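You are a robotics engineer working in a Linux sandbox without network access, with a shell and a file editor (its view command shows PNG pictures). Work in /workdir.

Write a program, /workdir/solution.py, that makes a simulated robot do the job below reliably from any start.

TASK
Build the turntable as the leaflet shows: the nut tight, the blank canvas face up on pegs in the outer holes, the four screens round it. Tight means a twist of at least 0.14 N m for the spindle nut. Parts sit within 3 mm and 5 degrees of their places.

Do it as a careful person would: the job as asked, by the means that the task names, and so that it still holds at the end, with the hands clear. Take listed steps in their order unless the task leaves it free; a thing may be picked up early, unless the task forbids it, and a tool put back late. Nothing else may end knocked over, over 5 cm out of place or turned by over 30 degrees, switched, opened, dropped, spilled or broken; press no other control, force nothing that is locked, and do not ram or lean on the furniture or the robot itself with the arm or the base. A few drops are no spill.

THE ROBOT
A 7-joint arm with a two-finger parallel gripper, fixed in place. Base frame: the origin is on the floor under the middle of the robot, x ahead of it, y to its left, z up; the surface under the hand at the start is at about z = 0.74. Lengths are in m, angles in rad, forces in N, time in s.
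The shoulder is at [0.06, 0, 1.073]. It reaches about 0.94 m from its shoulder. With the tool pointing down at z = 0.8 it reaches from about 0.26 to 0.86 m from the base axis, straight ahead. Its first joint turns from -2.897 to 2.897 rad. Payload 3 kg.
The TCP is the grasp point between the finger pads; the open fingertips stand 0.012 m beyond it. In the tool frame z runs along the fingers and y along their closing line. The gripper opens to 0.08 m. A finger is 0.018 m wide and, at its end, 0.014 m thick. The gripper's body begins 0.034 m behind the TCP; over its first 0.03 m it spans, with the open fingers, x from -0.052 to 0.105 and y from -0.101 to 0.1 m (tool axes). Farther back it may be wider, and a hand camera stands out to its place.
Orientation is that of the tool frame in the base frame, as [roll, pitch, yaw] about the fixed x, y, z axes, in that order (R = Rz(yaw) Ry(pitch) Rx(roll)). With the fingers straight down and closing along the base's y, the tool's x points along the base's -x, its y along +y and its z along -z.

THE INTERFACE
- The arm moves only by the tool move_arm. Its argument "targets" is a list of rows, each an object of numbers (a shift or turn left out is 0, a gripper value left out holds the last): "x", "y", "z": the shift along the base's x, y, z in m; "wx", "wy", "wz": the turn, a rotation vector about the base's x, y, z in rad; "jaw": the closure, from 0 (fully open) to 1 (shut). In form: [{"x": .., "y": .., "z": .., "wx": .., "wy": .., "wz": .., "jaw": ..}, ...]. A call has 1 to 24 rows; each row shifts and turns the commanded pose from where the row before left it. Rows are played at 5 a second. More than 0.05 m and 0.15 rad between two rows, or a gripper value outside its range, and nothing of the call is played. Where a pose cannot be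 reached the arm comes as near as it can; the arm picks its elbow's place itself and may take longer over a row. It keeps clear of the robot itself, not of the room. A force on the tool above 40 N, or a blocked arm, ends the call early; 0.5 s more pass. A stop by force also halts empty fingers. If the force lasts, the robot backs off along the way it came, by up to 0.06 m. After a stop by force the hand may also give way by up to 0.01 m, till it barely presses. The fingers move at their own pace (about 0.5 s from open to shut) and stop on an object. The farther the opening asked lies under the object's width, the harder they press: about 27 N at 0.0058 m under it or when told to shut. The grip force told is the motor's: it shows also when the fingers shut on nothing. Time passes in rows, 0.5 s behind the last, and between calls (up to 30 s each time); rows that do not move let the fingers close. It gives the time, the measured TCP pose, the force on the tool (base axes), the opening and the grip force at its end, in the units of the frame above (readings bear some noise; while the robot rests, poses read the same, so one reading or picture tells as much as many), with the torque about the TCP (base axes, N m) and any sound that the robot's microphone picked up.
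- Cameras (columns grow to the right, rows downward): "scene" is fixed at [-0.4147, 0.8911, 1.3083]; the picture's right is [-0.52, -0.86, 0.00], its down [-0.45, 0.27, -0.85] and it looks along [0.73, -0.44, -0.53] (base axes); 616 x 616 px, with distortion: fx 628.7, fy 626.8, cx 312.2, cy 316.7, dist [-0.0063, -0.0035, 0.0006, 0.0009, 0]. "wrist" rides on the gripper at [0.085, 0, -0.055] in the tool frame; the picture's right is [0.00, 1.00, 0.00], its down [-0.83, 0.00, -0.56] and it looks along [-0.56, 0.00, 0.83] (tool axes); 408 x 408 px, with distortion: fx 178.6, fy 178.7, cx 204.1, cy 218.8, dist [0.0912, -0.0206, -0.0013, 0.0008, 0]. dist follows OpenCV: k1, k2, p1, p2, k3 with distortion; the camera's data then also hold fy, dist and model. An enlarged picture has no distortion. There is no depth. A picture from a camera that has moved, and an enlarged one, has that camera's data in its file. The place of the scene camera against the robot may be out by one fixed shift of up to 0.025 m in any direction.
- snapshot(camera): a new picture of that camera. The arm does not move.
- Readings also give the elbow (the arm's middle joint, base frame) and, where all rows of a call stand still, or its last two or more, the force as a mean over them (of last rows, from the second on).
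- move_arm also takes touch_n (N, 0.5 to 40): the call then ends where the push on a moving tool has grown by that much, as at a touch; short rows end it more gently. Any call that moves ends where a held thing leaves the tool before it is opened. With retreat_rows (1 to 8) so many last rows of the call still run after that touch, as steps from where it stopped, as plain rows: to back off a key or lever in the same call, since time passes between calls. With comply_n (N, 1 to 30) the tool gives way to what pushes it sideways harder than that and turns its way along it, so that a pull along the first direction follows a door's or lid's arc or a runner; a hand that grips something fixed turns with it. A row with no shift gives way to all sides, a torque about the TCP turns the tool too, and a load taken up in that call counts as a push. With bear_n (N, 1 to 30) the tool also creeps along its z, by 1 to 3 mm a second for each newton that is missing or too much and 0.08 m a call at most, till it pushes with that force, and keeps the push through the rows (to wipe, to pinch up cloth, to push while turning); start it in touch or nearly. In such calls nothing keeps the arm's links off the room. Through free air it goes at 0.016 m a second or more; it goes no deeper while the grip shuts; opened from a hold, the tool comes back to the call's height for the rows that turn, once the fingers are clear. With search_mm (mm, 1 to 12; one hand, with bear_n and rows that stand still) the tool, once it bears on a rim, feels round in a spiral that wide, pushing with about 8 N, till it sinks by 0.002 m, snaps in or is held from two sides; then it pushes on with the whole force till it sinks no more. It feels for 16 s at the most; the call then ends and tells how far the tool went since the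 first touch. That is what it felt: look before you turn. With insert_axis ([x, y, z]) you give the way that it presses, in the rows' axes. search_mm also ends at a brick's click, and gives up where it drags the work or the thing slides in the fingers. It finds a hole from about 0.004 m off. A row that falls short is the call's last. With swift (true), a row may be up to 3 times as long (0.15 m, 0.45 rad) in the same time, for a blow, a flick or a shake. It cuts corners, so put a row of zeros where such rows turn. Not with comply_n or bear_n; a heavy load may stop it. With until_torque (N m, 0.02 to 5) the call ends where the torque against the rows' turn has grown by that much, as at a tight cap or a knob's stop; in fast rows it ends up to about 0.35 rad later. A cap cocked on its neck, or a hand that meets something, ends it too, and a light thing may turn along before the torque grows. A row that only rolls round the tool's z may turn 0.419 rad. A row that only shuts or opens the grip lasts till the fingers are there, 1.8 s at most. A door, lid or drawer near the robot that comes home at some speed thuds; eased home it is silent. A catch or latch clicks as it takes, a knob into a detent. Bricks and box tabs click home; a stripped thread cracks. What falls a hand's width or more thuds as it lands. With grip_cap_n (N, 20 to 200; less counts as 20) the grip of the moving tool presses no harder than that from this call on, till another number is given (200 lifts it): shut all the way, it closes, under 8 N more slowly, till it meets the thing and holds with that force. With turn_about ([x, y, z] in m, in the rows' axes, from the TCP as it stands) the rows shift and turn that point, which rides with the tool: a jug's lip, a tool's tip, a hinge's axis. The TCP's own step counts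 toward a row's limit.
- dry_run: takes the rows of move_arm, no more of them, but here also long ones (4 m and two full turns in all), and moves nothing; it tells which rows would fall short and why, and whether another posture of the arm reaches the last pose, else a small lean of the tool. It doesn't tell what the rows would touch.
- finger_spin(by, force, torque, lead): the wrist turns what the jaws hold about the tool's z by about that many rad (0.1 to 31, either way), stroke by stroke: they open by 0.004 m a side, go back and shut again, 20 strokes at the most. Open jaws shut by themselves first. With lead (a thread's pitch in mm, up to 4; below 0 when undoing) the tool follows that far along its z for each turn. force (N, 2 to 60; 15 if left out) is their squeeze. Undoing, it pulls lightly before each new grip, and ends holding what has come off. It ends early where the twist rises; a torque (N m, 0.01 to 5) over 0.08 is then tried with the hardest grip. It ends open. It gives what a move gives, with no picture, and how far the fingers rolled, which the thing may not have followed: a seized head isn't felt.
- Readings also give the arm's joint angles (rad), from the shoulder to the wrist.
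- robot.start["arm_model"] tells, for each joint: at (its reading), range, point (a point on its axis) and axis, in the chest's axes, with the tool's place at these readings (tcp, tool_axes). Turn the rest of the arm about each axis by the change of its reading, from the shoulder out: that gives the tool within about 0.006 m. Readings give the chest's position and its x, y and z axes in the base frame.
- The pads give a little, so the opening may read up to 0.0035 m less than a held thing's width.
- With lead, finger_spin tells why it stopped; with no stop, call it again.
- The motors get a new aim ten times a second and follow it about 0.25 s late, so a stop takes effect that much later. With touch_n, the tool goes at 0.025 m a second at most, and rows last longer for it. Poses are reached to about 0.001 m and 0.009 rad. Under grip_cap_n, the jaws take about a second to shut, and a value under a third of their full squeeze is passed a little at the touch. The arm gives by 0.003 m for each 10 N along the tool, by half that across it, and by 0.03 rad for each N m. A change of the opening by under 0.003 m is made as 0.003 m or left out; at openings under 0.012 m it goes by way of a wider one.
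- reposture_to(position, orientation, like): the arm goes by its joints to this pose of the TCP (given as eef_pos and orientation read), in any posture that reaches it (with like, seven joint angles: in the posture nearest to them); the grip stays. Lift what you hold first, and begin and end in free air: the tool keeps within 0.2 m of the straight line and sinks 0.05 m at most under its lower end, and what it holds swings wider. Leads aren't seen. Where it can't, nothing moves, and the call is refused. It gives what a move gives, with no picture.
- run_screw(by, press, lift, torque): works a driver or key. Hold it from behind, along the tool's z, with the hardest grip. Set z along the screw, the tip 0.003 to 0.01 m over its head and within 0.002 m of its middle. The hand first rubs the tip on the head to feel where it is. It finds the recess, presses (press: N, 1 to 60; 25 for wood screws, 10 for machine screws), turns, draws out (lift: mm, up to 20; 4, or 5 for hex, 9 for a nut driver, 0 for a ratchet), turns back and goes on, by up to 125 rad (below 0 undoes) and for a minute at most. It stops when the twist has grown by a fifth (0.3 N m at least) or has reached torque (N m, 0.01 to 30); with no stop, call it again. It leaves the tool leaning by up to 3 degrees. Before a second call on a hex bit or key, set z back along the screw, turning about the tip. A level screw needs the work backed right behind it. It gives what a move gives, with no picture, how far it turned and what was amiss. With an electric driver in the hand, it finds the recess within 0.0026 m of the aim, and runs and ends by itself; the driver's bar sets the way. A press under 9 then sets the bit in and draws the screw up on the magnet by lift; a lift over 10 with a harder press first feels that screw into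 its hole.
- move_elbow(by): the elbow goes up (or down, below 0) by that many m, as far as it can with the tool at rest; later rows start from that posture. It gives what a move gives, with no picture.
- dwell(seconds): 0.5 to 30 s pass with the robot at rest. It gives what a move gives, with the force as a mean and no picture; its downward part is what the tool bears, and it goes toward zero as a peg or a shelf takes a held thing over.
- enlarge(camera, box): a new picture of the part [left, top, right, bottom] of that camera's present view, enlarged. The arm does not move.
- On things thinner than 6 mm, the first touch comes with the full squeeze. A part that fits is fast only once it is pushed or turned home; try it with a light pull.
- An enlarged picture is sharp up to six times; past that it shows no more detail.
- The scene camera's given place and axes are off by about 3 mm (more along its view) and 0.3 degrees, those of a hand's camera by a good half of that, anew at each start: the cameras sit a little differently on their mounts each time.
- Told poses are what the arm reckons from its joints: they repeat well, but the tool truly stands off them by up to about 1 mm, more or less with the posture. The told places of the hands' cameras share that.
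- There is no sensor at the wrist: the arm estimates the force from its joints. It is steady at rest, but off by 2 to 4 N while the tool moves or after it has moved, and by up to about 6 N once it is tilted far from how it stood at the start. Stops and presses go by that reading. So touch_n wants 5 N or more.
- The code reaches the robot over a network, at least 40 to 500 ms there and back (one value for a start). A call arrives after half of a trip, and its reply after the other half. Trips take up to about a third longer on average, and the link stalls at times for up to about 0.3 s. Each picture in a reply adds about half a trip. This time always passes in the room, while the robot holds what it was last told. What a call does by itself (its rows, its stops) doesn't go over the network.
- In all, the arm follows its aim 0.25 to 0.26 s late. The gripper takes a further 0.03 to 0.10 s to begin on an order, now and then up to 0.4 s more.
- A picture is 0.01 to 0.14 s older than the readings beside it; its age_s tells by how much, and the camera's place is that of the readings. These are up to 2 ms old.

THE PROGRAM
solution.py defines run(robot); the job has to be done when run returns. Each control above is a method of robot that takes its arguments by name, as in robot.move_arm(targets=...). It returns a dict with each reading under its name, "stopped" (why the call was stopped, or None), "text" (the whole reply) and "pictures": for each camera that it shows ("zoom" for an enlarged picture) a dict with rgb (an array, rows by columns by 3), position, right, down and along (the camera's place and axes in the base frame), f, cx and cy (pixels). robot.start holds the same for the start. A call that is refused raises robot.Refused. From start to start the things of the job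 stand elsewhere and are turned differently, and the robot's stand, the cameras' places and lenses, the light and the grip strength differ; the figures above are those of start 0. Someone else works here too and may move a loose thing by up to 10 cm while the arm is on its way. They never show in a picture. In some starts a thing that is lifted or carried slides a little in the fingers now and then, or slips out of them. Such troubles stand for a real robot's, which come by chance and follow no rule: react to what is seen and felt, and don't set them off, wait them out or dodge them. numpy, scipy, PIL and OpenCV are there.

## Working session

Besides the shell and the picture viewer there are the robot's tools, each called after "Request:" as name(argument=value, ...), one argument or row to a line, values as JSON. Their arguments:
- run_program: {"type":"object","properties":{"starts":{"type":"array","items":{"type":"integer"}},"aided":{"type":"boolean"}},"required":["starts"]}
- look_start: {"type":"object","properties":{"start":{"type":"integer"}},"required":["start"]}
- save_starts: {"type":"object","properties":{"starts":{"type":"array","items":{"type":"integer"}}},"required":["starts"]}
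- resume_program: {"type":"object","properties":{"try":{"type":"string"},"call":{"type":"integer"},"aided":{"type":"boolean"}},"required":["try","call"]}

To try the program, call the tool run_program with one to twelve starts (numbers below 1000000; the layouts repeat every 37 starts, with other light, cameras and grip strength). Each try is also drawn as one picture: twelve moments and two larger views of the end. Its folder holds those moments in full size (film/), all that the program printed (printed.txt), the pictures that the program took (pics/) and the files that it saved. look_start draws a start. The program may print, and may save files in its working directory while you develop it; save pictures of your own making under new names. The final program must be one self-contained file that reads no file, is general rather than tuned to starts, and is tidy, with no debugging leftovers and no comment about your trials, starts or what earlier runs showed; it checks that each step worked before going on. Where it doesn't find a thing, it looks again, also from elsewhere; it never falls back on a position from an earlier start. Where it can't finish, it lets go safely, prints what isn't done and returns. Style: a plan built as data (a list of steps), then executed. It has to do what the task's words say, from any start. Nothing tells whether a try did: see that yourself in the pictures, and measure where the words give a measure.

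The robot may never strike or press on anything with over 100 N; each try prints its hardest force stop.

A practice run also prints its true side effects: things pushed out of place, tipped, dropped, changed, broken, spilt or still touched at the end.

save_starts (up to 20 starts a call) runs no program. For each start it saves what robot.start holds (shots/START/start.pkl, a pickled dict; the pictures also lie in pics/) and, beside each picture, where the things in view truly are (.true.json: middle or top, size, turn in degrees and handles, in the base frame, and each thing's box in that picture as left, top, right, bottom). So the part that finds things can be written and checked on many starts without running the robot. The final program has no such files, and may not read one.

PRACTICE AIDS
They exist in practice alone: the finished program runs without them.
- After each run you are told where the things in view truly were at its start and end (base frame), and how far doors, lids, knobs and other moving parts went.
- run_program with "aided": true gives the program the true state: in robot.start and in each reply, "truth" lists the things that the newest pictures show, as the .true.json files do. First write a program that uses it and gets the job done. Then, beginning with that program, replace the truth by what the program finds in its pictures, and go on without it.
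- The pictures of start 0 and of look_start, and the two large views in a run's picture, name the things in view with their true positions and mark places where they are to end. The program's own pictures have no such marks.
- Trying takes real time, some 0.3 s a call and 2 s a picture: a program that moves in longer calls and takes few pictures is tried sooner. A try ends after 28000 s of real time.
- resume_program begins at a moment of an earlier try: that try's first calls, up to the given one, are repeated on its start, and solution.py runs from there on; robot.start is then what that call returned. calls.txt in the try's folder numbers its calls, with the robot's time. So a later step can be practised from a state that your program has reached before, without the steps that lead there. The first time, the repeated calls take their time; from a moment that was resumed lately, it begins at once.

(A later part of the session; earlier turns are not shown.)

```bash
cd /workdir && cat src/d_finding.py src/e_arm.py
```

```text
# ---------------------------------------------------------------- finding things

# Ranges of purpleness, warmth and brightness (logarithms), all counted from the table's.
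COLOURS = {
    "table": ((-0.09, 0.06), (-0.15, 0.3), (-0.8, 0.5)),
    "white": ((0.07, 0.35), (-0.25, 0.15), (0.03, 3)),
    "paper": ((0.09, 0.35), (-0.15, 0.25), (-0.3, 3)),
    "glass": ((0.04, 0.2), (-0.4, 0.1), (-0.7, 0.0)),
    "grey": ((0.14, 0.45), (-0.3, 0.05), (-1.5, -0.25)),
    "black": ((0.05, 0.5), (-0.25, 0.3), (-5, -0.6)),
    "blue": ((0.1, 1.2), (-3, -0.5), (-3, 1)),
    "wood": ((-0.15, 0.35), (0.45, 1.15), (-2.5, 0.1)),
    "yellow": ((-4, -0.15), (0.7, 5), (-1.2, 1)),
    "brass": ((-3, -0.1), (0.3, 3), (-2, 1)),
    "orange": ((0.1, 0.9), (1.0, 3), (-2, 1)),
    "red": ((0.6, 3), (0.6, 3), (-3, 1)),
}
LYING = turn(y=np.pi / 2)


@dataclass(eq=False)
class Kind:
    """What a thing looks like: period is the turn that leaves it looking the same, 0 if it is round."""
    shape: Shape
    colour: str
    period: float
    level: float
    foot: float = 0.0


KINDS = {
    "base": Kind(BASE, "grey", np.pi / 2, 14 * MM),
    "canvas": Kind(CANVAS, "white", np.pi / 2, 17 * MM, 50 * MM),
    "leaflet": Kind(LEAFLET, "paper", 2 * np.pi, 0.0),
    "holder": Kind(HOLDER, "wood", np.pi, 10 * MM),
    "rack": Kind(RACK, "glass", np.pi, 50 * MM, 6 * MM),
    "yellow arm": Kind(YELLOW, "yellow", np.pi, 12 * MM),
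    "orange arm": Kind(ORANGE, "orange", np.pi, 12 * MM),
    "hub": Kind(HUB, "blue", np.pi / 2, 14 * MM),
    "slide ring": Kind(RING, "white", 0, 10 * MM),
    "nut": Kind(NUT, "red", 0, 12 * MM),
    "collar": Kind(COLLAR, "brass", 0, 7 * MM),
    "peg": Kind(PEG, "black", 0, -3 * MM, 23 * MM),
}


def kind_of(name):
    return KINDS[name.rstrip(" 1234")]


def lies(thing):
    return abs(thing.pose[2, 2]) < 0.6


def distance(thing, point):
    return np.linalg.norm(carry(thing.pose, thing.shape.skin) - point, axis=1).min()


def on_table(turning=True):
    """How far a thing that rests on something may be off."""
    return np.r_[5 * MM, 5 * MM, 0.5 * MM, 0, 0, 0.1 * bool(turning)]


def resting_poses(kind, place, known):
    """The ways in which a thing may rest at a place."""
    if kind.shape is HUB:
        return [place @ turn(z=yaw) for yaw in np.arange(0, kind.period, 6 * DEG)]
    if kind.shape is not PEG:
        return [place]
    for holder in (t for t in known if t.shape is HOLDER):
        for hole in carry(holder.pose, HOLDER_HOLES):
            if np.linalg.norm((hole - at(place))[:2]) < 14 * MM:
                return [shift(*hole + 10 * MM * UP)]
    return [place, *[place @ flat(0, 0, -11 * MM, yaw) @ LYING for yaw in np.arange(0, np.pi, np.pi / 10)]]


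def search_steps(thing, pictures, within, blur):
    pixel = min((np.linalg.norm(at(thing.pose) - p.eye) / p.f for p in pictures), default=1)
    return np.linspace(-within, within, 2 * min(int(within / (pixel * blur)) + 1, 20) + 1)


def snap(thing, pictures, others=(), within=6 * MM, turning=0.0, blur=2.0):
    """Moves the thing over the table to where its outline meets most edges."""
    steps = search_steps(thing, pictures, within, blur)
    x, y, yaw = grid(steps, steps, np.linspace(-turning, turning, 7 if turning else 1)).T
    moves, frame = np.c_[x, y, 0 * x, 0 * x, 0 * x, yaw], shift(*at(thing.pose))
    scores = scan(thing, pictures, moves, frame, others, blur)
    thing.pose = frame @ twist(moves[scores.argmax()]) @ inv(frame) @ thing.pose
    return scores.max()


def turn_cone_right(peg, pictures, others=()):
    """A peg's cone is black and its pin bright; turns it end for end if it was taken the other way."""
    ends = []
    for end in (1, -1):
        points = carry(peg.pose, grid((-1.5, 0, 1.5), (-1.5, 0, 1.5), (13 * end, 15 * end, 17 * end)) * MM)
        body = Thing("body", PEG_BODY, peg.pose)
        shades = [sample(p.rgb, p.project(points)[None])[0, p.sees(points, [body, *others]), 1]
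                  / sample(p.rgb, p.project(carry(peg.pose, PEG_BODY.skin * 0.7))[None])[0, :, 1].mean() for p in pictures]
        ends.append(np.mean(np.r_[np.concatenate(shades), [1.5] * 4]))
    if ends[0] > ends[1]:
        peg.pose = peg.pose @ turn(x=np.pi)


def fill(mask, pixels, value=1):
    cv2.fillConvexPoly(mask, cv2.convexHull(np.int32(np.clip(pixels, -1e5, 1e5) * 16)), value, shift=4)


class Survey:
    """Pictures of the table from above, and the search for things in them."""
    CELL, CORNER, SIZE = 3 * MM, np.array([-0.4, -0.8]), (480, 630)

    def __init__(self, pictures):
        mix = np.float32([(1, 1, 0), (-2, 0, 1), (1, -1, 0)])
        shades = [np.log(cv2.GaussianBlur(p.rgb, (0, 0), 0.8) + 3) @ mix for p in pictures]
        pixels = np.concatenate([cv2.blur(shade, (5, 5))[::8, ::8].reshape(-1, 3) for shade in shades])
        low, high = np.percentile(pixels[:, 0], (3, 13))
        table = np.median(pixels[(pixels[:, 0] > low) & (pixels[:, 0] < high)], axis=0)
        self.shades = {}
        for picture, shade in zip(pictures, shades):
            bare = (np.abs(shade[..., :2] - table[:2]) < (0.05, 0.2)).all(2)
            if bare.mean() > 0.03:
                self.shades[picture] = shade - np.float32([*table[:2], np.median(shade[bare, 2])])
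        bare = cv2.morphologyEx(np.uint8(self.plan_view("table", TABLE) > 0.5), cv2.MORPH_OPEN, np.ones((7, 7)))
        if not bare.any():
            raise Trouble("the table is not in sight")
        self.table = np.zeros(self.SIZE, np.uint8)
        fill(self.table, cv2.findNonZero(bare))

    @staticmethod
    def likeness(shade, colour):
        low, high = np.float32(COLOURS[colour]).T
        a, b, c = cv2.split(np.clip(np.minimum(shade - low, high - shade) * np.float32([25, 10, 7]) + 0.5, 0, 1))
        return a * b * c

    def plan_view(self, colour, z, known=()):
        """How well each cell of the level z has the colour, where no known thing covers it."""
        total = np.zeros((*self.SIZE, 2), np.float32)
        for picture, shade in self.shades.items():
            lens = np.array([(picture.f, 0, picture.centre[0]), (0, picture.f, picture.centre[1]), (0, 0, 1)])
            cells = np.transpose([(0, self.CELL, 0), (self.CELL, 0, 0), np.r_[self.CORNER, z] - picture.eye])
            free = np.ones(shade.shape[:2], np.float32)
            for thing in known:
                for solid in thing.shape.solids:
                    fill(free, picture.project(carry(thing.pose, solid)), 0)
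            free = cv2.erode(free, np.ones((5, 5)))
            total += cv2.warpPerspective(cv2.blur(np.dstack([self.likeness(shade, colour) * free, free]), (3, 3)),
                                         lens @ picture.camera[:3, :3].T @ cells, self.SIZE[::-1],
                                         flags=cv2.INTER_LINEAR | cv2.WARP_INVERSE_MAP)
        return total[..., 0] / np.maximum(total[..., 1], 0.8)

    def places(self, kind, known, count):
        """The poses at which the kind's colour fills its footprint best."""
        view = self.plan_view(kind.colour, TABLE + kind.foot + kind.level, known)
        half = int(np.linalg.norm(kind.shape.corners[:, :2], axis=1).max() / self.CELL) + 4
        yaws, scores = np.arange(0, kind.period or 1e-3, 5 * DEG), []
        if kind.shape is LEAFLET:
            yaws = np.arange(-135, 46, 5) * DEG
        for yaw in yaws:
            inside = np.zeros((2 * half + 1, 2 * half + 1), np.float32)
            fill(inside, carry(turn(z=yaw), kind.shape.corners)[:, 1::-1] / self.CELL + half)
            around = cv2.dilate(inside, np.ones((7, 7))) - inside
            scores.append(cv2.filter2D(view, -1, inside / inside.sum() - 0.6 * around / around.sum()))
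        best, poses = np.max(scores, axis=0) * self.table, []
        while len(poses) < count and best.max() > 0.08:
            i, j = np.unravel_index(best.argmax(), best.shape)
            yaw = yaws[np.argmax([score[i, j] for score in scores])]
            poses.append(flat(*self.CORNER + self.CELL * np.array([i, j]), TABLE + kind.foot, yaw))
            cv2.circle(best, (int(j), int(i)), max(6, half // 2), 0, -1)
        return poses

    def showing(self, thing):
        points = carry(thing.pose, thing.shape.skin[::7])
        return [p for p in self.shades if p.holds(p.project(points)).mean() > 0.1]

    def colour_share(self, thing, colour, others):
        """The share of the thing's visible skin that has the colour."""
        points, shares = carry(thing.pose, thing.shape.skin[::1 + len(thing.shape.skin) // 600]), [[0.0] * 10]
        for picture in self.showing(thing):
            likeness = self.likeness(sample(self.shades[picture], picture.project(points)[None]), colour)[0]
            shares.append(likeness[picture.sees(points, [thing, *others], hand=False)])
        return np.concatenate(shares).mean()

    def settle(self, name, kind, place, known):
        """The thing that fits the pictures best at a place, and how well it does."""
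        guesses = [Thing(name, kind.shape, pose) for pose in resting_poses(kind, place, known)]
        pictures = self.showing(guesses[0])
        near = [t for t in known if distance(t, at(place)) < 0.1]
        if kind.shape in (LEAFLET, RACK):
            snap(guesses[0], pictures, near, 40 * MM, 9 * DEG, blur=4)
        scores = [snap(thing, pictures, near, 9 * MM, 3 * DEG * (len(guesses) == 1)) for thing in guesses]
        results = []
        for k in np.argsort(scores)[::-1][:3]:
            thing = guesses[k]
            share = fit(thing, pictures, on_table(kind.period or lies(thing)), near, reaches=(4, 3, 2, 2))
            if kind.shape is PEG and lies(thing):
                turn_cone_right(thing, pictures, near)
            results.append((share * self.colour_share(thing, kind.colour, near) ** 0.5, thing))
        return max(results, key=lambda result: result[0])

    def find(self, name, known):
        """The thing of that name, apart from the known ones, or None."""
        kind = kind_of(name)
        covering = [t for t in known if t.shape is not (HOLDER if kind.shape is PEG else BASE)]
        results = [self.settle(name, kind, place, known) for place in self.places(kind, covering, 3)]
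        results = [(merit, thing) for merit, thing in results if not any(
            t.shape is thing.shape and np.linalg.norm(at(t.pose) - at(thing.pose)) < 18 * MM for t in known)]
        merit, thing = max(results, key=lambda result: result[0], default=(0, None))
        if thing: thing.merit = merit
        return thing if merit > 0.15 else None

    def free_spots(self, things, shoulder):
        """Places on the table within easy reach, those with most room round them first."""
        free = self.table.copy()
        for thing in things:
            fill(free, (carry(thing.pose, thing.shape.corners)[:, 1::-1] - self.CORNER[::-1]) / self.CELL, 0)
        room = np.minimum(cv2.distanceTransform(free, cv2.DIST_L2, 5) * self.CELL, 0.12).ravel()
        points = self.CORNER + self.CELL * grid(*map(np.arange, self.SIZE))
        radius = np.linalg.norm(points - shoulder[:2], axis=1)
        room *= (radius > 0.33) & (radius < 0.72)
        while room.max() > 0.035:
            yield points[room.argmax()]
            room[np.linalg.norm(points - points[room.argmax()], axis=1) < 0.06] = 0

    def on_table(self, points):
        cells = np.clip(np.int32((points[:, :2] - self.CORNER) / self.CELL), 0, np.subtract(self.SIZE, 1))
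        return cv2.erode(self.table, np.ones((9, 9)))[tuple(cells.T)].all()


# ---------------------------------------------------------------- the arm

class Chain:
    """The arm's kinematics, for many postures at a time."""

    def __init__(self, start):
        model, chest = start["arm_model"], np.eye(4)
        chest[:3] = np.transpose([*start["chest axes"], start["chest position"]])
        self.zero, (self.low, self.high) = np.array(model["at"]), np.transpose(model["range"])
        self.points, self.axes = carry(chest, model["point"]), unit(model["axis"] @ chest[:3, :3].T)
        self.home = moved_to(tool_pose(start), carry(chest, model["tcp"]))
        self.skew = np.array([np.cross(np.eye(3), axis) for axis in self.axes])
        self.shoulder = self.points[0]

    def forward(self, q):
        """The tool's poses, and a point and the axis of each joint."""
        angle = (np.atleast_2d(q) - self.zero)[..., None, None]
        links = np.tile(np.eye(4), (len(angle), 7, 1, 1))
        links[..., :3, :3] += np.sin(angle) * self.skew + (1 - np.cos(angle)) * (self.skew @ self.skew)
        links[..., :3, 3] = self.points - (links[..., :3, :3] @ self.points[..., None])[..., 0]
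        for k in range(1, 7):
            links[:, k] = links[:, k - 1] @ links[:, k]
        points = (links[..., :3, :3] @ self.points[..., None])[..., 0] + links[..., :3, 3]
        return links[:, -1] @ self.home, points, (links[..., :3, :3] @ self.axes[..., None])[..., 0]

    def strain(self, q):
        """Grows near the joints' limits, with the arm stretched and with the elbow swung out."""
        off = (2 * q - self.low - self.high) / (self.high - self.low)
        return (off ** 8).sum(-1) * 2 + 0.25 * q[..., 2] ** 2 + 3 * np.maximum(0.95 - q[..., 3], 0) ** 2

    def solve(self, targets, seeds, rounds=40, relax=True):
        """Postures that reach the targets, found from the seeds; rows of NaN where there is none."""
        q = np.array(seeds, float, ndmin=2)
        targets = np.broadcast_to(targets, (len(q), 4, 4))
        for k in range(rounds):
            tool, points, axes = self.forward(q)
            wrong = Rotation.from_matrix(targets[:, :3, :3] @ tool[:, :3, :3].transpose(0, 2, 1)).as_rotvec()
            error = np.c_[targets[:, :3, 3] - tool[:, :3, 3], 0.3 * wrong]
            ways = np.concatenate([np.cross(axes, tool[:, None, :3, 3] - points), 0.3 * axes], 2)
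            back = ways @ np.linalg.inv(ways.transpose(0, 2, 1) @ ways + 2e-4 * np.eye(6))
            step = (back @ error[..., None])[..., 0]
            if relax and k < rounds - 8:
                ease = np.clip((self.strain(q)[:, None] - self.strain(q[:, None] + 0.01 * np.eye(7))) * 25, -0.2, 0.2)
                step += ease - (back @ (ease[:, None] @ ways).transpose(0, 2, 1))[..., 0]
            step *= np.minimum(1, 0.4 / (np.abs(step).max(1, keepdims=True) + 1e-9))
            q = np.clip(q + step, self.low + 0.07, self.high - 0.07)
        q[(np.linalg.norm(error, axis=1) > 0.5 * MM) | (q[:, 3] < 0.6)] = np.nan
        return q

    def postures(self, target, near):
        """The different postures that reach the target, the easiest first."""
        wrist = carry(target, (0, 0, -0.2)) - self.shoulder
        facing = np.arctan2(wrist[1], wrist[0])
        seeds = [(facing, 0.3, 0, 1.9, roll, 1.3, spin) for roll in (-1.6, 0, 1.6) for spin in (-2.9, -0.8, 1.3)]
        q = self.solve(target, [near, *seeds])
        q = q[~np.isnan(q[:, 0]) & (np.abs(q[:, 2]) < 1.3)]
        q = q[np.argsort(self.strain(q) + 0.03 * np.abs(q - near).sum(1))]
        return [a for k, a in enumerate(q) if all(np.abs(a - b).max() > 0.6 for b in q[:k])]


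def tool_pose(reply):
    T = shift(*reply["eef_pos"])
    T[:3, :3] = Rotation.from_euler("xyz", reply["orientation"]).as_matrix()
    return T


class Arm:
    """Moves and pictures; every move starts from the measured pose."""

    def __init__(self, robot):
        self.robot, self.chain, self.reply = robot, Chain(robot.start), robot.start
        self.tool = tool_pose(robot.start)
        self.lens = robot.snapshot(camera="wrist")["pictures"]["wrist"]
        self.mount, self.error = inv(self.tool) @ camera_pose(self.lens), np.eye(4)

    @property
    def joints(self):
        return np.array(self.reply["joint angles"])

    @property
    def width(self):
        return self.reply["width"]

    def note(self, reply):
        self.reply, self.tool = reply, tool_pose(reply)
        return reply["stopped"]

    def play(self, rows, **options):
        """Plays rows; tells why they were cut short, if they were."""
        for first in range(0, len(rows), 24):
            stopped = self.note(self.robot.move_arm(targets=rows[first:first + 24], **options))
            if stopped:
                return stopped
        return None

    def rows(self, poses, speed):
        """Rows that lead from the present pose through the poses, in straight lines."""
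        rows = []
        for a, b in zip([self.tool, *poses], poses):
            step = np.r_[at(b) - at(a), untwist(b @ inv(a))[3:]]
            count = 1 + int(max(np.linalg.norm(step[:3]), np.linalg.norm(step[3:]) / 3) * 5 / speed)
            rows += [dict(zip(("x", "y", "z", "wx", "wy", "wz"), (step / count).tolist())) for _ in range(count)]
        return rows

    def move(self, *poses, speed=0.12, **options):
        return self.play([*self.rows(poses, speed), {}], **options)

    def go(self, target, within=3 * MM, **options):
        """Moves through free air to the target, and takes out what the joints' friction leaves."""
        for _ in range(4):
            off = untwist(inv(target) @ self.tool)
            if np.linalg.norm(off[:3]) < within and np.linalg.norm(off[3:]) < 0.006 + 6 * within:
                return
            stopped = self.move(target, **options)
            if stopped:
                raise Trouble("the hand was " + stopped)
        if np.linalg.norm(off[:3]) > 4 * MM:
            raise Trouble("the hand does not get to its place")

    def swing(self, posture):
        """Goes to the posture along a straight line in the joints' space."""
        start = self.joints
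        for share in np.linspace(0, 1, 2 + int(np.abs(posture - start).max() / 1.2))[1:]:
            q = start + share * (posture - start)
            T = self.chain.forward(q)[0][0]
            try:
                stopped = self.note(self.robot.reposture_to(
                    position=at(T).tolist(), orientation=Rotation.from_matrix(T[:3, :3]).as_euler("xyz").tolist(),
                    like=q.tolist()))
            except self.robot.Refused:
                between = self.chain.forward(np.linspace(self.joints, q, 9)[1:])[0]
                stopped = self.move(*between, speed=0.2)
            if stopped:
                raise Trouble("the arm was " + stopped)

    def jaws(self, opening, **options):
        self.play([{"jaw": float(np.clip(1 - opening / 0.08, 0, 1))}] * 2, **options)

    def crop(self, middle, size):
        """An enlarged picture of a square of the wrist camera's view."""
        full = len(self.lens["rgb"])
        size = int(np.clip(size, full / 6, full))
        left, top = np.clip(np.subtract(middle, size / 2), 0, full - size).astype(int).tolist()
        reply = self.robot.enlarge(camera="wrist", box=[left, top, left + size, top + size])
        picture = Picture(reply["pictures"]["zoom"], self.mount, self.width, self.error)
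        self.tool = picture.tool
        return picture

    def picture(self, points, margin=8 * MM):
        """A picture, enlarged as far as it still shows the points."""
        local = carry(inv(self.tool @ self.error @ self.mount), (np.reshape(points, (-1, 1, 3))
                      + margin * np.r_[np.eye(3), -np.eye(3)]).reshape(-1, 3))
        rays = np.clip(local[:, :2] / np.maximum(local[:, 2:], 1e-3), -1.3, 1.3)
        squared = (rays ** 2).sum(1, keepdims=True)
        bend = 1 + self.lens["dist"][0] * squared + self.lens["dist"][1] * squared ** 2
        pixels = np.clip(self.lens["f"] * rays * bend + (self.lens["cx"], self.lens["cy"]), 0, len(self.lens["rgb"]))
        return self.crop((pixels.min(0) + pixels.max(0)) / 2, np.ptp(pixels, axis=0).max())

    def finger_pictures(self):
        pictures = []
        for opening in (0.03, 0.08):
            self.jaws(opening)
            self.play([{}])
            pictures += [self.picture(carry(self.tool, (0, side * (opening / 2 + 0.006), 0.002)), 0.02) for side in (-1, 1)]
        return pictures

    def tiles(self):
        """Enlarged pictures that together show all in front of the fingers."""
        third = len(self.lens["rgb"]) / 3
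        return [self.crop(middle, third) for middle in grid((0.5, 1.5, 2.5), (0.5, 1.4)) * third]
```

```bash
cd /workdir && cat src/f_planning.py src/g_handling.py
```

```text
# ---------------------------------------------------------------- planning

# Boxes round the hand in the tool's frame, mirrored in y; those of a finger count from its pad.
JAW = np.array([[(-9.5, 9.5), (0, 14.5), (-6, 12)], [(-9.5, 9.5), (7, 20), (-12.5, -7)],
                [(-10.5, 10.5), (10, 27), (-34, -12.5)]]) * MM
BODY = np.array([[(-33, 33), (0, 103), (-128, -33)], [(-53, -32), (0, 20), (-82, -34)],
                 [(32, 60), (0, 14), (-128, -62)], [(60, 117), (0, 22), (-97, -54)],
                 [(82, 103), (0, 22), (-60, -44)]]) * MM
RISE = np.outer((0, 6, 14, 26, 45, 70), UP) * MM
HOVER = 0.1


@dataclass(eq=False)
class Grip:
    """The tool's pose in a thing's frame, the jaws' openings on it and round it, and its drawback."""
    pose: np.ndarray
    width: float
    opening: float
    cost: float = 0.0


@dataclass(eq=False)
class Stance:
    """One way for the arm to hold a thing at a pose; posture is that above it."""
    cost: float
    pose: np.ndarray
    posture: np.ndarray
    goal: int


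def low_grip(lean, x=0.0, clear=2 * MM):
    """The tool's pose with the lowest corner of its pads just clear of a thing's underside."""
    height = clear + 12 * MM * np.cos(lean) + 9.5 * MM * abs(np.sin(lean))
    return pointing_down((x - 3 * MM * np.sin(lean), 0, height), 0, lean)


def peg_grip(lean):
    """Keeps the pads clear of the arm when the peg is seated, and of the table when it lies."""
    c, s = abs(np.cos(lean)), abs(np.sin(lean))
    aside = 12 * s + 9.5 * c - 10 if s > 0.6 else 3 * s
    return pointing_down(np.array([-np.sign(lean) * aside, 0, 12 * c + 9.5 * s - 7.3]) * MM, 0, lean)


def grips_for(thing):
    leans = np.array([0, 12, -12, 22, -22, 32, -42]) * DEG
    if thing.shape is PEG:
        leans = np.r_[leans, np.array([45, 50, -62, -68, 70, 90, -90]) * DEG]
        poses = [(peg_grip(a), abs(a) * 2) for a in leans]
    elif thing.shape in (YELLOW, ORANGE):
        poses = [(low_grip(a, x * MM), abs(a) * 3 + abs(x + 30) / 60) for a in leans for x in (-42, 42, -66, 66)]
    elif thing.shape is HUB:
        poses = [(turn(z=yaw * DEG) @ low_grip(a, clear=7 * MM), abs(a) * 3) for a in leans for yaw in range(0, 90, 15)]
    elif thing.shape is SCREEN:
        poses = [(pointing_down((0, 0, 99 * MM), 0, a), abs(a) * 3) for a in leans]
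    else:
        poses = [(low_grip(a, clear=(3 if thing.shape is NUT else 2) * MM), abs(a) * 3) for a in leans]
    width = np.ptp(thing.shape.corners[:, 1])
    grips = [Grip(pose, width, width + room * MM, cost + extra) for pose, cost in poses for room, extra in ((12, 0), (6, 1.2))]
    return sorted(grips, key=lambda grip: grip.cost)


def turns_of(thing):
    """The turns about its own axis that leave a thing as it is."""
    period = np.pi if thing.shape is SCREEN else kind_of(thing.name).period
    return [turn(z=yaw) for yaw in np.arange(0, 2 * np.pi - 0.01, period or 15 * DEG)]


class Room:
    """What the arm has to keep clear of."""

    def __init__(self, chain, things):
        self.chain = chain
        self.cloud = np.concatenate([np.zeros((1, 3)), *[carry(t.pose, t.shape.skin) for t in things]])
        self.tree = cKDTree(self.cloud)

    def hand_gaps(self, tools, width, opening, sweep=RISE):
        """For each pose, the gaps of the hand's boxes to things and to the table, while it sweeps."""
        boxes = np.r_[JAW + np.array([(0, 0), (width / 2, opening / 2), (0, 0)]), BODY]
        corners = np.concatenate([grid(x, (-y[1], y[1]), z) for x, y, z in boxes])
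        low, high = np.float32(boxes).transpose(2, 0, 1)[:, :, :, None]
        gaps = []
        for tool in tools:
            lowest = carry(tool, corners)[:, 2].reshape(len(boxes), -1).min(1) - TABLE
            near = self.cloud[self.tree.query_ball_point(carry(tool, (0.02, 0, -0.06)), 0.16)] if lowest.min() > 0 else []
            local = np.float32(carry(inv(tool), (np.reshape(near, (-1, 1, 3)) - sweep).reshape(-1, 3)))
            local[:, 1] = np.abs(local[:, 1])
            local = local[(local[:, 2] < 0.03) & ((local[:, 2] < -0.015) | (np.abs(local[:, 0]) < 0.03))].T.copy()
            outside = np.maximum(np.maximum(low - local, local - high), 0)
            gap = np.sqrt((outside ** 2).sum(1).min(1, initial=1))
            gaps.append(np.minimum(gap, np.where((lowest > MM) & (np.arange(len(boxes)) == 0), 1, lowest)))
        return np.array(gaps)

    def link_gaps(self, postures):
        """For each posture, the gap that wrist and forearm leave."""
        tools, points, _ = self.chain.forward(postures)
        line = np.stack([*[tools[:, :3, 3] - back * tools[:, :3, 2] for back in (0.14, 0.22)], points[:, 5], points[:, 3]], 1)
        balls = np.concatenate([line[:, :-1] + s * np.diff(line, axis=1) for s in np.arange(0, 1, 0.2)], 1)
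        return (np.minimum(self.tree.query(balls)[0], balls[..., 2] - TABLE) - np.tile((50, 60, 65), 5) * MM).min(1)

    def passes(self, postures, opening, load):
        """Whether the arm can go through the postures with its load (points in the tool's frame)."""
        tools = self.chain.forward(postures)[0]
        points = np.concatenate([carry(tool, load) for tool in tools])
        gaps = (self.tree.query(points)[0], points[:, 2] - TABLE, self.link_gaps(postures),
                self.hand_gaps(tools, 0, opening, RISE[:1]))
        return min(gap.min(initial=1) for gap in gaps) > 18 * MM

    def reach(self, tools, near):
        """What it costs to pass through the poses, and the posture at the first of them."""
        for q in self.chain.postures(tools[-1], near):
            way = self.chain.solve(np.array(tools), [q] * len(tools), relax=False)
            if not np.isnan(way).any() and np.abs(way - q).max() < 0.9 and self.link_gaps(way).min() > 5 * MM:
                return self.chain.strain(way).max() + 0.1 * np.abs(way[0] - near).sum(), way[0]
        return np.inf, None

    def stance(self, goals, turns, grip, near, sweep=RISE, limit=np.inf):
        """The best way to hold a thing at one of the goals, if one costs less than the limit."""
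        poses = [goal @ T for goal in goals for T in turns]
        costs = crowding(self.hand_gaps([pose @ grip.pose for pose in poses], grip.width, grip.opening, sweep))
        best = None
        for k in np.argsort(costs, kind="stable"):
            if costs[k] < limit:
                tool = poses[k] @ grip.pose
                cost, posture = self.reach([shift(z=HOVER) @ tool, tool], near)
                if costs[k] + cost < limit:
                    best, limit = Stance(costs[k] + cost, poses[k], posture, k // len(turns)), costs[k] + cost - 0.25
        return best

    def way_out(self, thing):
        """The slide that frees a thing from under a neighbour before it is lifted."""
        skin = carry(thing.pose, thing.shape.skin)
        above = cKDTree(self.cloud[self.cloud[:, 2] > skin[:, 2].min() + 2 * MM])
        slides = [np.zeros(3)] + [carry(turn(z=a * DEG), (far * MM, 0, 0)) for far in (5, 10, 15) for a in range(0, 360, 30)]
        gaps = np.array([above.query(skin + slide + RISE[:, None], distance_upper_bound=6 * MM)[0].min() for slide in slides])
        merit = np.minimum(gaps, 6 * MM) - np.linalg.norm(slides, axis=1) / 4 - (gaps < 3 * MM)
        return slides[merit.argmax() if gaps[0] < 3 * MM <= gaps.max() else 0]

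    def transfer(self, thing, goals, near, grips=None):
        """The best grip for taking a thing to one of the goals, with the stances at both ends."""
        turns, best, limit = turns_of(thing), None, 30.0
        sweep = np.r_[RISE, RISE + self.way_out(thing)]
        sweep = np.unique(sweep, axis=0)
        for grip in grips or grips_for(thing):
            if grip.cost < limit:
                take = self.stance([thing.pose], turns, grip, near, sweep, limit - grip.cost)
                put = take and self.stance(goals, turns, grip, take.posture, RISE, limit - grip.cost - take.cost)
                if put:
                    best, limit = (grip, take, put), grip.cost + take.cost + put.cost - 0.5
        return best


def crowding(gaps):
    """A cost for each row of gaps: 0 where there is room, infinite where the hand does not fit."""
    return np.where(gaps.min(-1) < 1.2 * MM, np.inf, (np.maximum(0, 1 - gaps / (9 * MM)) ** 3 * 6).sum(-1))


# ---------------------------------------------------------------- looking, taking and putting

FINE = 0.35 * MM
PEGS = [f"peg {k}" for k in (1, 2, 3, 4)]
SCREENS = [f"screen {k}" for k in (1, 2, 3, 4)]
PARTS = ["yellow arm", "orange arm", "hub", "slide ring", "nut", "collar", *PEGS]


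@dataclass
class Load:
    """What the hand holds: the grip as last seen, and where the thing was taken from."""
    thing: Thing
    grip: Grip
    source: np.ndarray


def corners(thing):
    return carry(thing.pose, thing.shape.corners)


def differ(a, b, period, within=8 * MM):
    """Whether two poses of a thing differ by more than a survey can tell."""
    turned = abs(wrap(yaw_of(a) - yaw_of(b), period)) if period else np.linalg.norm(a[:3, 2] - b[:3, 2])
    return np.linalg.norm(at(a) - at(b)) > within or turned > 8 * DEG


class Worker:
    """Knows where things are, and moves them."""

    def __init__(self, robot):
        self.arm = Arm(robot)
        self.things, self.mounted = {}, []
        self.load = self.survey = None

    def others(self, *apart):
        return [t for t in self.things.values() if t not in apart]

    def around(self, thing, within=0.12):
        return [t for t in self.others(thing) if t.shape is not SCREEN and distance(t, at(thing.pose)) < within]

    def room(self, *apart):
        return Room(self.arm.chain, self.others(*apart))

    def travel(self, posture):
        """Goes to a posture, as low as the things on the way allow."""
        arm, load = self.arm, self.load
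        room = self.room(load and load.thing)
        points = carry(inv(load.grip.pose), load.thing.shape.skin[::5]) if load else np.zeros((1, 3))
        ends = np.array([arm.joints, posture])
        tools, raised = arm.chain.forward(ends)[0], ends
        for level in tools[:, 2, 3].min() + np.arange(0, 0.3, 0.03):
            higher = arm.chain.solve(np.array([shift(z=max(level - T[2, 3], 0)) @ T for T in tools]), raised, relax=False)
            raised = np.where(np.isnan(higher), raised, higher)
            if room.passes(np.linspace(*raised, 4 + int(np.ptp(raised, axis=0).max() * 12)), arm.width, points):
                break
        else:
            raise Trouble("there is no free way for the arm")
        arm.go(moved_to(arm.tool, at(arm.tool) + at(arm.chain.forward(raised[0])[0][0]) - at(tools[0])))
        arm.swing(raised[1])
        arm.go(tools[1], 10 * MM)

    def visit(self, *tools):
        """Goes to the easiest of the tool's poses."""
        room = self.room()
        free = [T for T, gaps in zip(tools, room.hand_gaps(tools, 0, 0.08)) if gaps.min() > 20 * MM]
        cost, posture = min((room.reach([T], self.arm.joints) for T in free), key=lambda r: r[0], default=(0, None))
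        if posture is None:
            raise Trouble("the hand cannot get to where it would look from")
        self.travel(posture)
        self.arm.play([{}])

    def look_over_table(self, offset=0.0):
        """Finds all that is not yet mounted; offset turns the views to look from elsewhere."""
        pictures, azimuths = [], np.array([95, 52, 9, -34]) * DEG + offset
        for azimuth in azimuths[::1 if self.arm.joints[0] > 0.5 else -1]:
            above = moved_to(flat(0, 0, 0, azimuth), (*self.arm.chain.shoulder[:2], TABLE + 0.455))
            self.visit(pointing_down(carry(above, (0.45, 0, 0)), azimuth))
            pictures += self.arm.tiles()
        self.survey = Survey(pictures)
        before, base = dict(self.things), self.survey.find("base", [])
        if base is None:
            raise Trouble("the base is not found")
        if "base" not in self.things:
            self.things["base"], self.things["spindle"] = base, Thing("spindle", SPINDLE, base.pose)
            self.mounted = ["base", "spindle"]
        elif differ(base.pose, before["base"].pose, np.pi / 2):
            yaw = yaw_of(before["base"].pose)
            self.shift_all(self.mounted, flat(*at(base.pose), yaw + wrap(yaw_of(base.pose) - yaw, np.pi / 2))
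                           @ inv(before["base"].pose))
        names = [name for name in ("canvas", *PARTS) if name not in self.mounted]
        names[1:1] = [name for name in ("leaflet", "holder", "rack") if name not in self.things]
        self.things = {name: t for name, t in self.things.items() if name not in names}
        for name in sorted(names, key=lambda name: list(KINDS).index(name.rstrip(" 1234"))):
            thing = self.survey.find(name, self.others())
            if thing:
                same = [t.pose for t in before.values()
                        if t.shape is thing.shape and not differ(t.pose, thing.pose, kind_of(name).period, 6 * MM)]
                self.things[name] = Thing(name, thing.shape, [*same, thing.pose][0])
        if "canvas" in self.things and "stand" not in self.things:
            self.things["stand"] = Thing("stand", STAND, self.stand_pose())

    def stand_pose(self):
        """The stand under the canvas has its long side across the way from the base."""
        canvas = self.things["canvas"].pose
        x, y, _ = carry(inv(canvas), at(self.things["base"].pose))
        return canvas @ turn(z=np.pi / 2 * (abs(x) > abs(y)))

    def shift_all(self, names, change):
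        for name in names:
            self.things[name].pose = change @ self.things[name].pose

    def locate(self, thing, pictures, spread, within=0.0, group=(), least=0.3):
        """Measures a thing in close pictures; the things named in group go along with it."""
        trial, others = Thing(thing.name, thing.shape, thing.pose), self.around(thing)
        if within:
            snap(trial, pictures[-1:], others, within, 3 * DEG * (spread[5] > 0.05), blur=3.5)
        if fit(trial, pictures, spread, others) < least:
            raise Trouble(f"the {thing.name} is not where it was")
        self.shift_all({thing.name, *group}, trial.pose @ inv(thing.pose))

    def check_neighbours(self, thing):
        """Makes sure that the loose things round a thing still lie where they were seen."""
        near = [t for t in self.around(thing, 0.17) if t.name in PARTS and t.name not in self.mounted]
        picture = near and self.arm.picture(np.concatenate([corners(t) for t in near]))
        for other in near:
            points, _ = outline(other, picture, self.around(other))
            if len(points) > max(25, 0.6 * len(outline(other, picture, hand=False)[0])):
                self.locate(other, [picture], on_table(kind_of(other.name).period or lies(other)), 6 * MM, least=0.22)

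    def take(self, thing, grip, stance):
        """Looks at the thing closely, grips it and lifts it."""
        arm, pictures = self.arm, []
        thing.pose = stance.pose
        arm.jaws(grip.opening)
        self.travel(stance.posture)
        self.check_neighbours(thing)
        for height, within in ((HOVER, 8 * MM), (0.045, 2 * MM)):
            arm.go(shift(z=height) @ thing.pose @ grip.pose, 10 * MM)
            pictures.append(arm.picture(corners(thing), 4 * MM + within))
            self.locate(thing, pictures, on_table(kind_of(thing.name).period or lies(thing)), within)
        if thing.shape is PEG and lies(thing):
            turn_cone_right(thing, pictures, self.around(thing))
            if thing.pose[:3, 2] @ stance.pose[:3, 2] < 0:
                raise Trouble("the peg lies the other way round")
        self.grasp(thing, grip)

    def grasp(self, thing, grip):
        arm, room = self.arm, self.room(thing)
        tool, slide = thing.pose @ grip.pose, room.way_out(thing)
        if room.hand_gaps([tool], grip.width, grip.opening).min() < 0.3 * MM:
            raise Trouble(f"there is no room for the fingers at the {thing.name}")
        arm.go(shift(z=np.ptp(corners(thing)[:, 2]).clip(0.015, 0.03)) @ tool, FINE)
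        arm.go(tool, FINE, speed=0.03, touch_n=8)
        arm.jaws(0, grip_cap_n=40)
        if not -5 * MM < arm.width - grip.width < 2 * MM:
            raise Trouble(f"the fingers did not get the {thing.name}")
        self.load = Load(thing, Grip(inv(thing.pose) @ arm.tool, grip.width, grip.opening), thing.pose)
        if slide.any():
            arm.go(shift(*slide + 0.7 * MM * UP) @ arm.tool, MM, speed=0.02)
        arm.go(shift(z=0.03) @ arm.tool, speed=0.05)

    def see_load(self):
        """Measures how the thing sits in the fingers, where it may have slid."""
        arm, thing, grip = self.arm, self.load.thing, self.load.grip
        if arm.width < grip.width - 6 * MM:
            raise Trouble(f"the {thing.name} has left the fingers")
        picture = arm.picture(carry(arm.tool @ inv(grip.pose), thing.shape.corners))
        thing.pose = picture.tool @ inv(grip.pose)
        pads, steps = picture.tool @ shift(z=3 * MM), search_steps(thing, [picture], 12 * MM, 4)
        moves, options = np.zeros((len(steps) ** 2, 6)), []
        moves[:, [0, 2]] = grid(steps, steps)
        for angle in np.arange(-24, 25, 3) * DEG:
            turned = Thing(thing.name, thing.shape, pads @ turn(y=angle) @ inv(pads) @ thing.pose)
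            scores = scan(turned, [picture], moves, pads, blur=4) * (1 - 0.5 * abs(angle) - 10 * np.abs(moves).sum(1))
            options.append((scores.max(), pads @ twist(moves[scores.argmax()]) @ inv(pads) @ turned.pose))
        thing.pose = max(options, key=lambda option: option[0])[1]
        if fit(thing, [picture], np.array([1.5 * MM, 0.5 * MM, 1.5 * MM, 0.01, 0.04, 0.01]), axes=pads) < 0.25:
            raise Trouble(f"the {thing.name} is not seen in the fingers")
        grip.pose = inv(thing.pose) @ picture.tool

    def bring(self, stance, entry, aim=None):
        """Carries the load to just above its entry into a seat; returns the seat's pose.

        aim measures the seat in the pictures so far and returns its pose.
        """
        arm, load, seat, pictures = self.arm, self.load, stance.pose, []
        self.travel(stance.posture)
        for height in (entry + 0.04, entry + 0.01):
            arm.go(shift(z=height) @ seat @ load.grip.pose, MM)
            self.see_load()
            seat = aim(pictures) if aim else seat
        if self.room(load.thing).hand_gaps([seat @ load.grip.pose], load.grip.width, load.grip.opening).min() < 0.1 * MM:
            print('gaps', self.room(load.thing).hand_gaps([seat @ load.grip.pose], load.grip.width, load.grip.opening) * 1e3)
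        arm.go(shift(z=entry + 3 * MM) @ seat @ load.grip.pose, FINE)
        return seat

    def lower(self, seat, beyond=2.5 * MM, force=7):
        """Lowers the load till it touches; returns how far above the seat that is."""
        arm, grip = self.arm, self.load.grip
        stopped = arm.move(shift(z=-beyond) @ seat @ grip.pose, speed=0.02, touch_n=force)
        if arm.width < grip.width - 6 * MM:
            raise Trouble("the hand was " + str(stopped))
        return (arm.tool @ inv(grip.pose))[2, 3] - seat[2, 3]

    def release(self, rest):
        """Opens the fingers and backs off upward; rest is where the thing should then be."""
        arm, load = self.arm, self.load
        arm.jaws(load.grip.opening)
        load.thing.pose, self.load = rest, None
        arm.go(shift(z=0.02) @ arm.tool, speed=0.05)
        arm.go(shift(z=0.035) @ arm.tool)

    def set_down(self, stance):
        """Puts the load on the table, or back where it came from."""
        seat = self.bring(stance, 0.02)
        self.lower(seat, force=6)
        self.release(seat)

    def move_aside(self, thing, suits):
        """Lays a thing on a free spot from which it can go on, as told by suits."""
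        room, pose = self.room(thing), thing.pose
        level = TABLE + (12 * MM if lies(thing) else kind_of(thing.name).foot)
        yaws = np.arange(0, 2 * np.pi, np.pi / 4) if lies(thing) or thing.shape in (YELLOW, ORANGE) else [0]
        for spot in itertools.islice(self.survey.free_spots(self.others(thing), self.arm.chain.shoulder), 6):
            for yaw in sorted(yaws, key=lambda yaw: abs(wrap(yaw))):
                goal = moved_to(turn(z=yaw) @ pose, (*spot, level))
                laid = Thing(thing.name, thing.shape, goal)
                skin = carry(goal, thing.shape.skin)
                if room.tree.query(skin)[0].min() > 15 * MM and self.survey.on_table(skin) and suits(laid):
                    plan = room.transfer(thing, [goal], self.arm.joints)
                    if plan:
                        self.take(thing, *plan[:2])
                        self.set_down(plan[2])
                        return True
        return False

    def fetch(self, thing, goals, grips=None):
        """Takes a thing so that it can go to one of the goals; returns the stance there."""
        def plan_for(candidate, *apart):
            return self.room(thing, *apart).transfer(candidate, goals, self.arm.joints, grips)

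        for _ in range(3):
            plan = plan_for(thing)
            if plan:
                self.take(thing, *plan[:2])
                return plan[2]
            loose = [t for t in self.around(thing) if t.name in PARTS and t.name not in self.mounted]
            loose.sort(key=lambda t: distance(t, at(thing.pose)))
            can_take = self.room(thing).transfer(thing, [thing.pose], self.arm.joints)
            if not (can_take and self.move_aside(thing, plan_for)
                    or any(self.move_aside(other, lambda laid: distance(laid, at(thing.pose)) > 0.08) for other in loose)):
                break
        raise Trouble(f"there is no way to take the {thing.name}")
```

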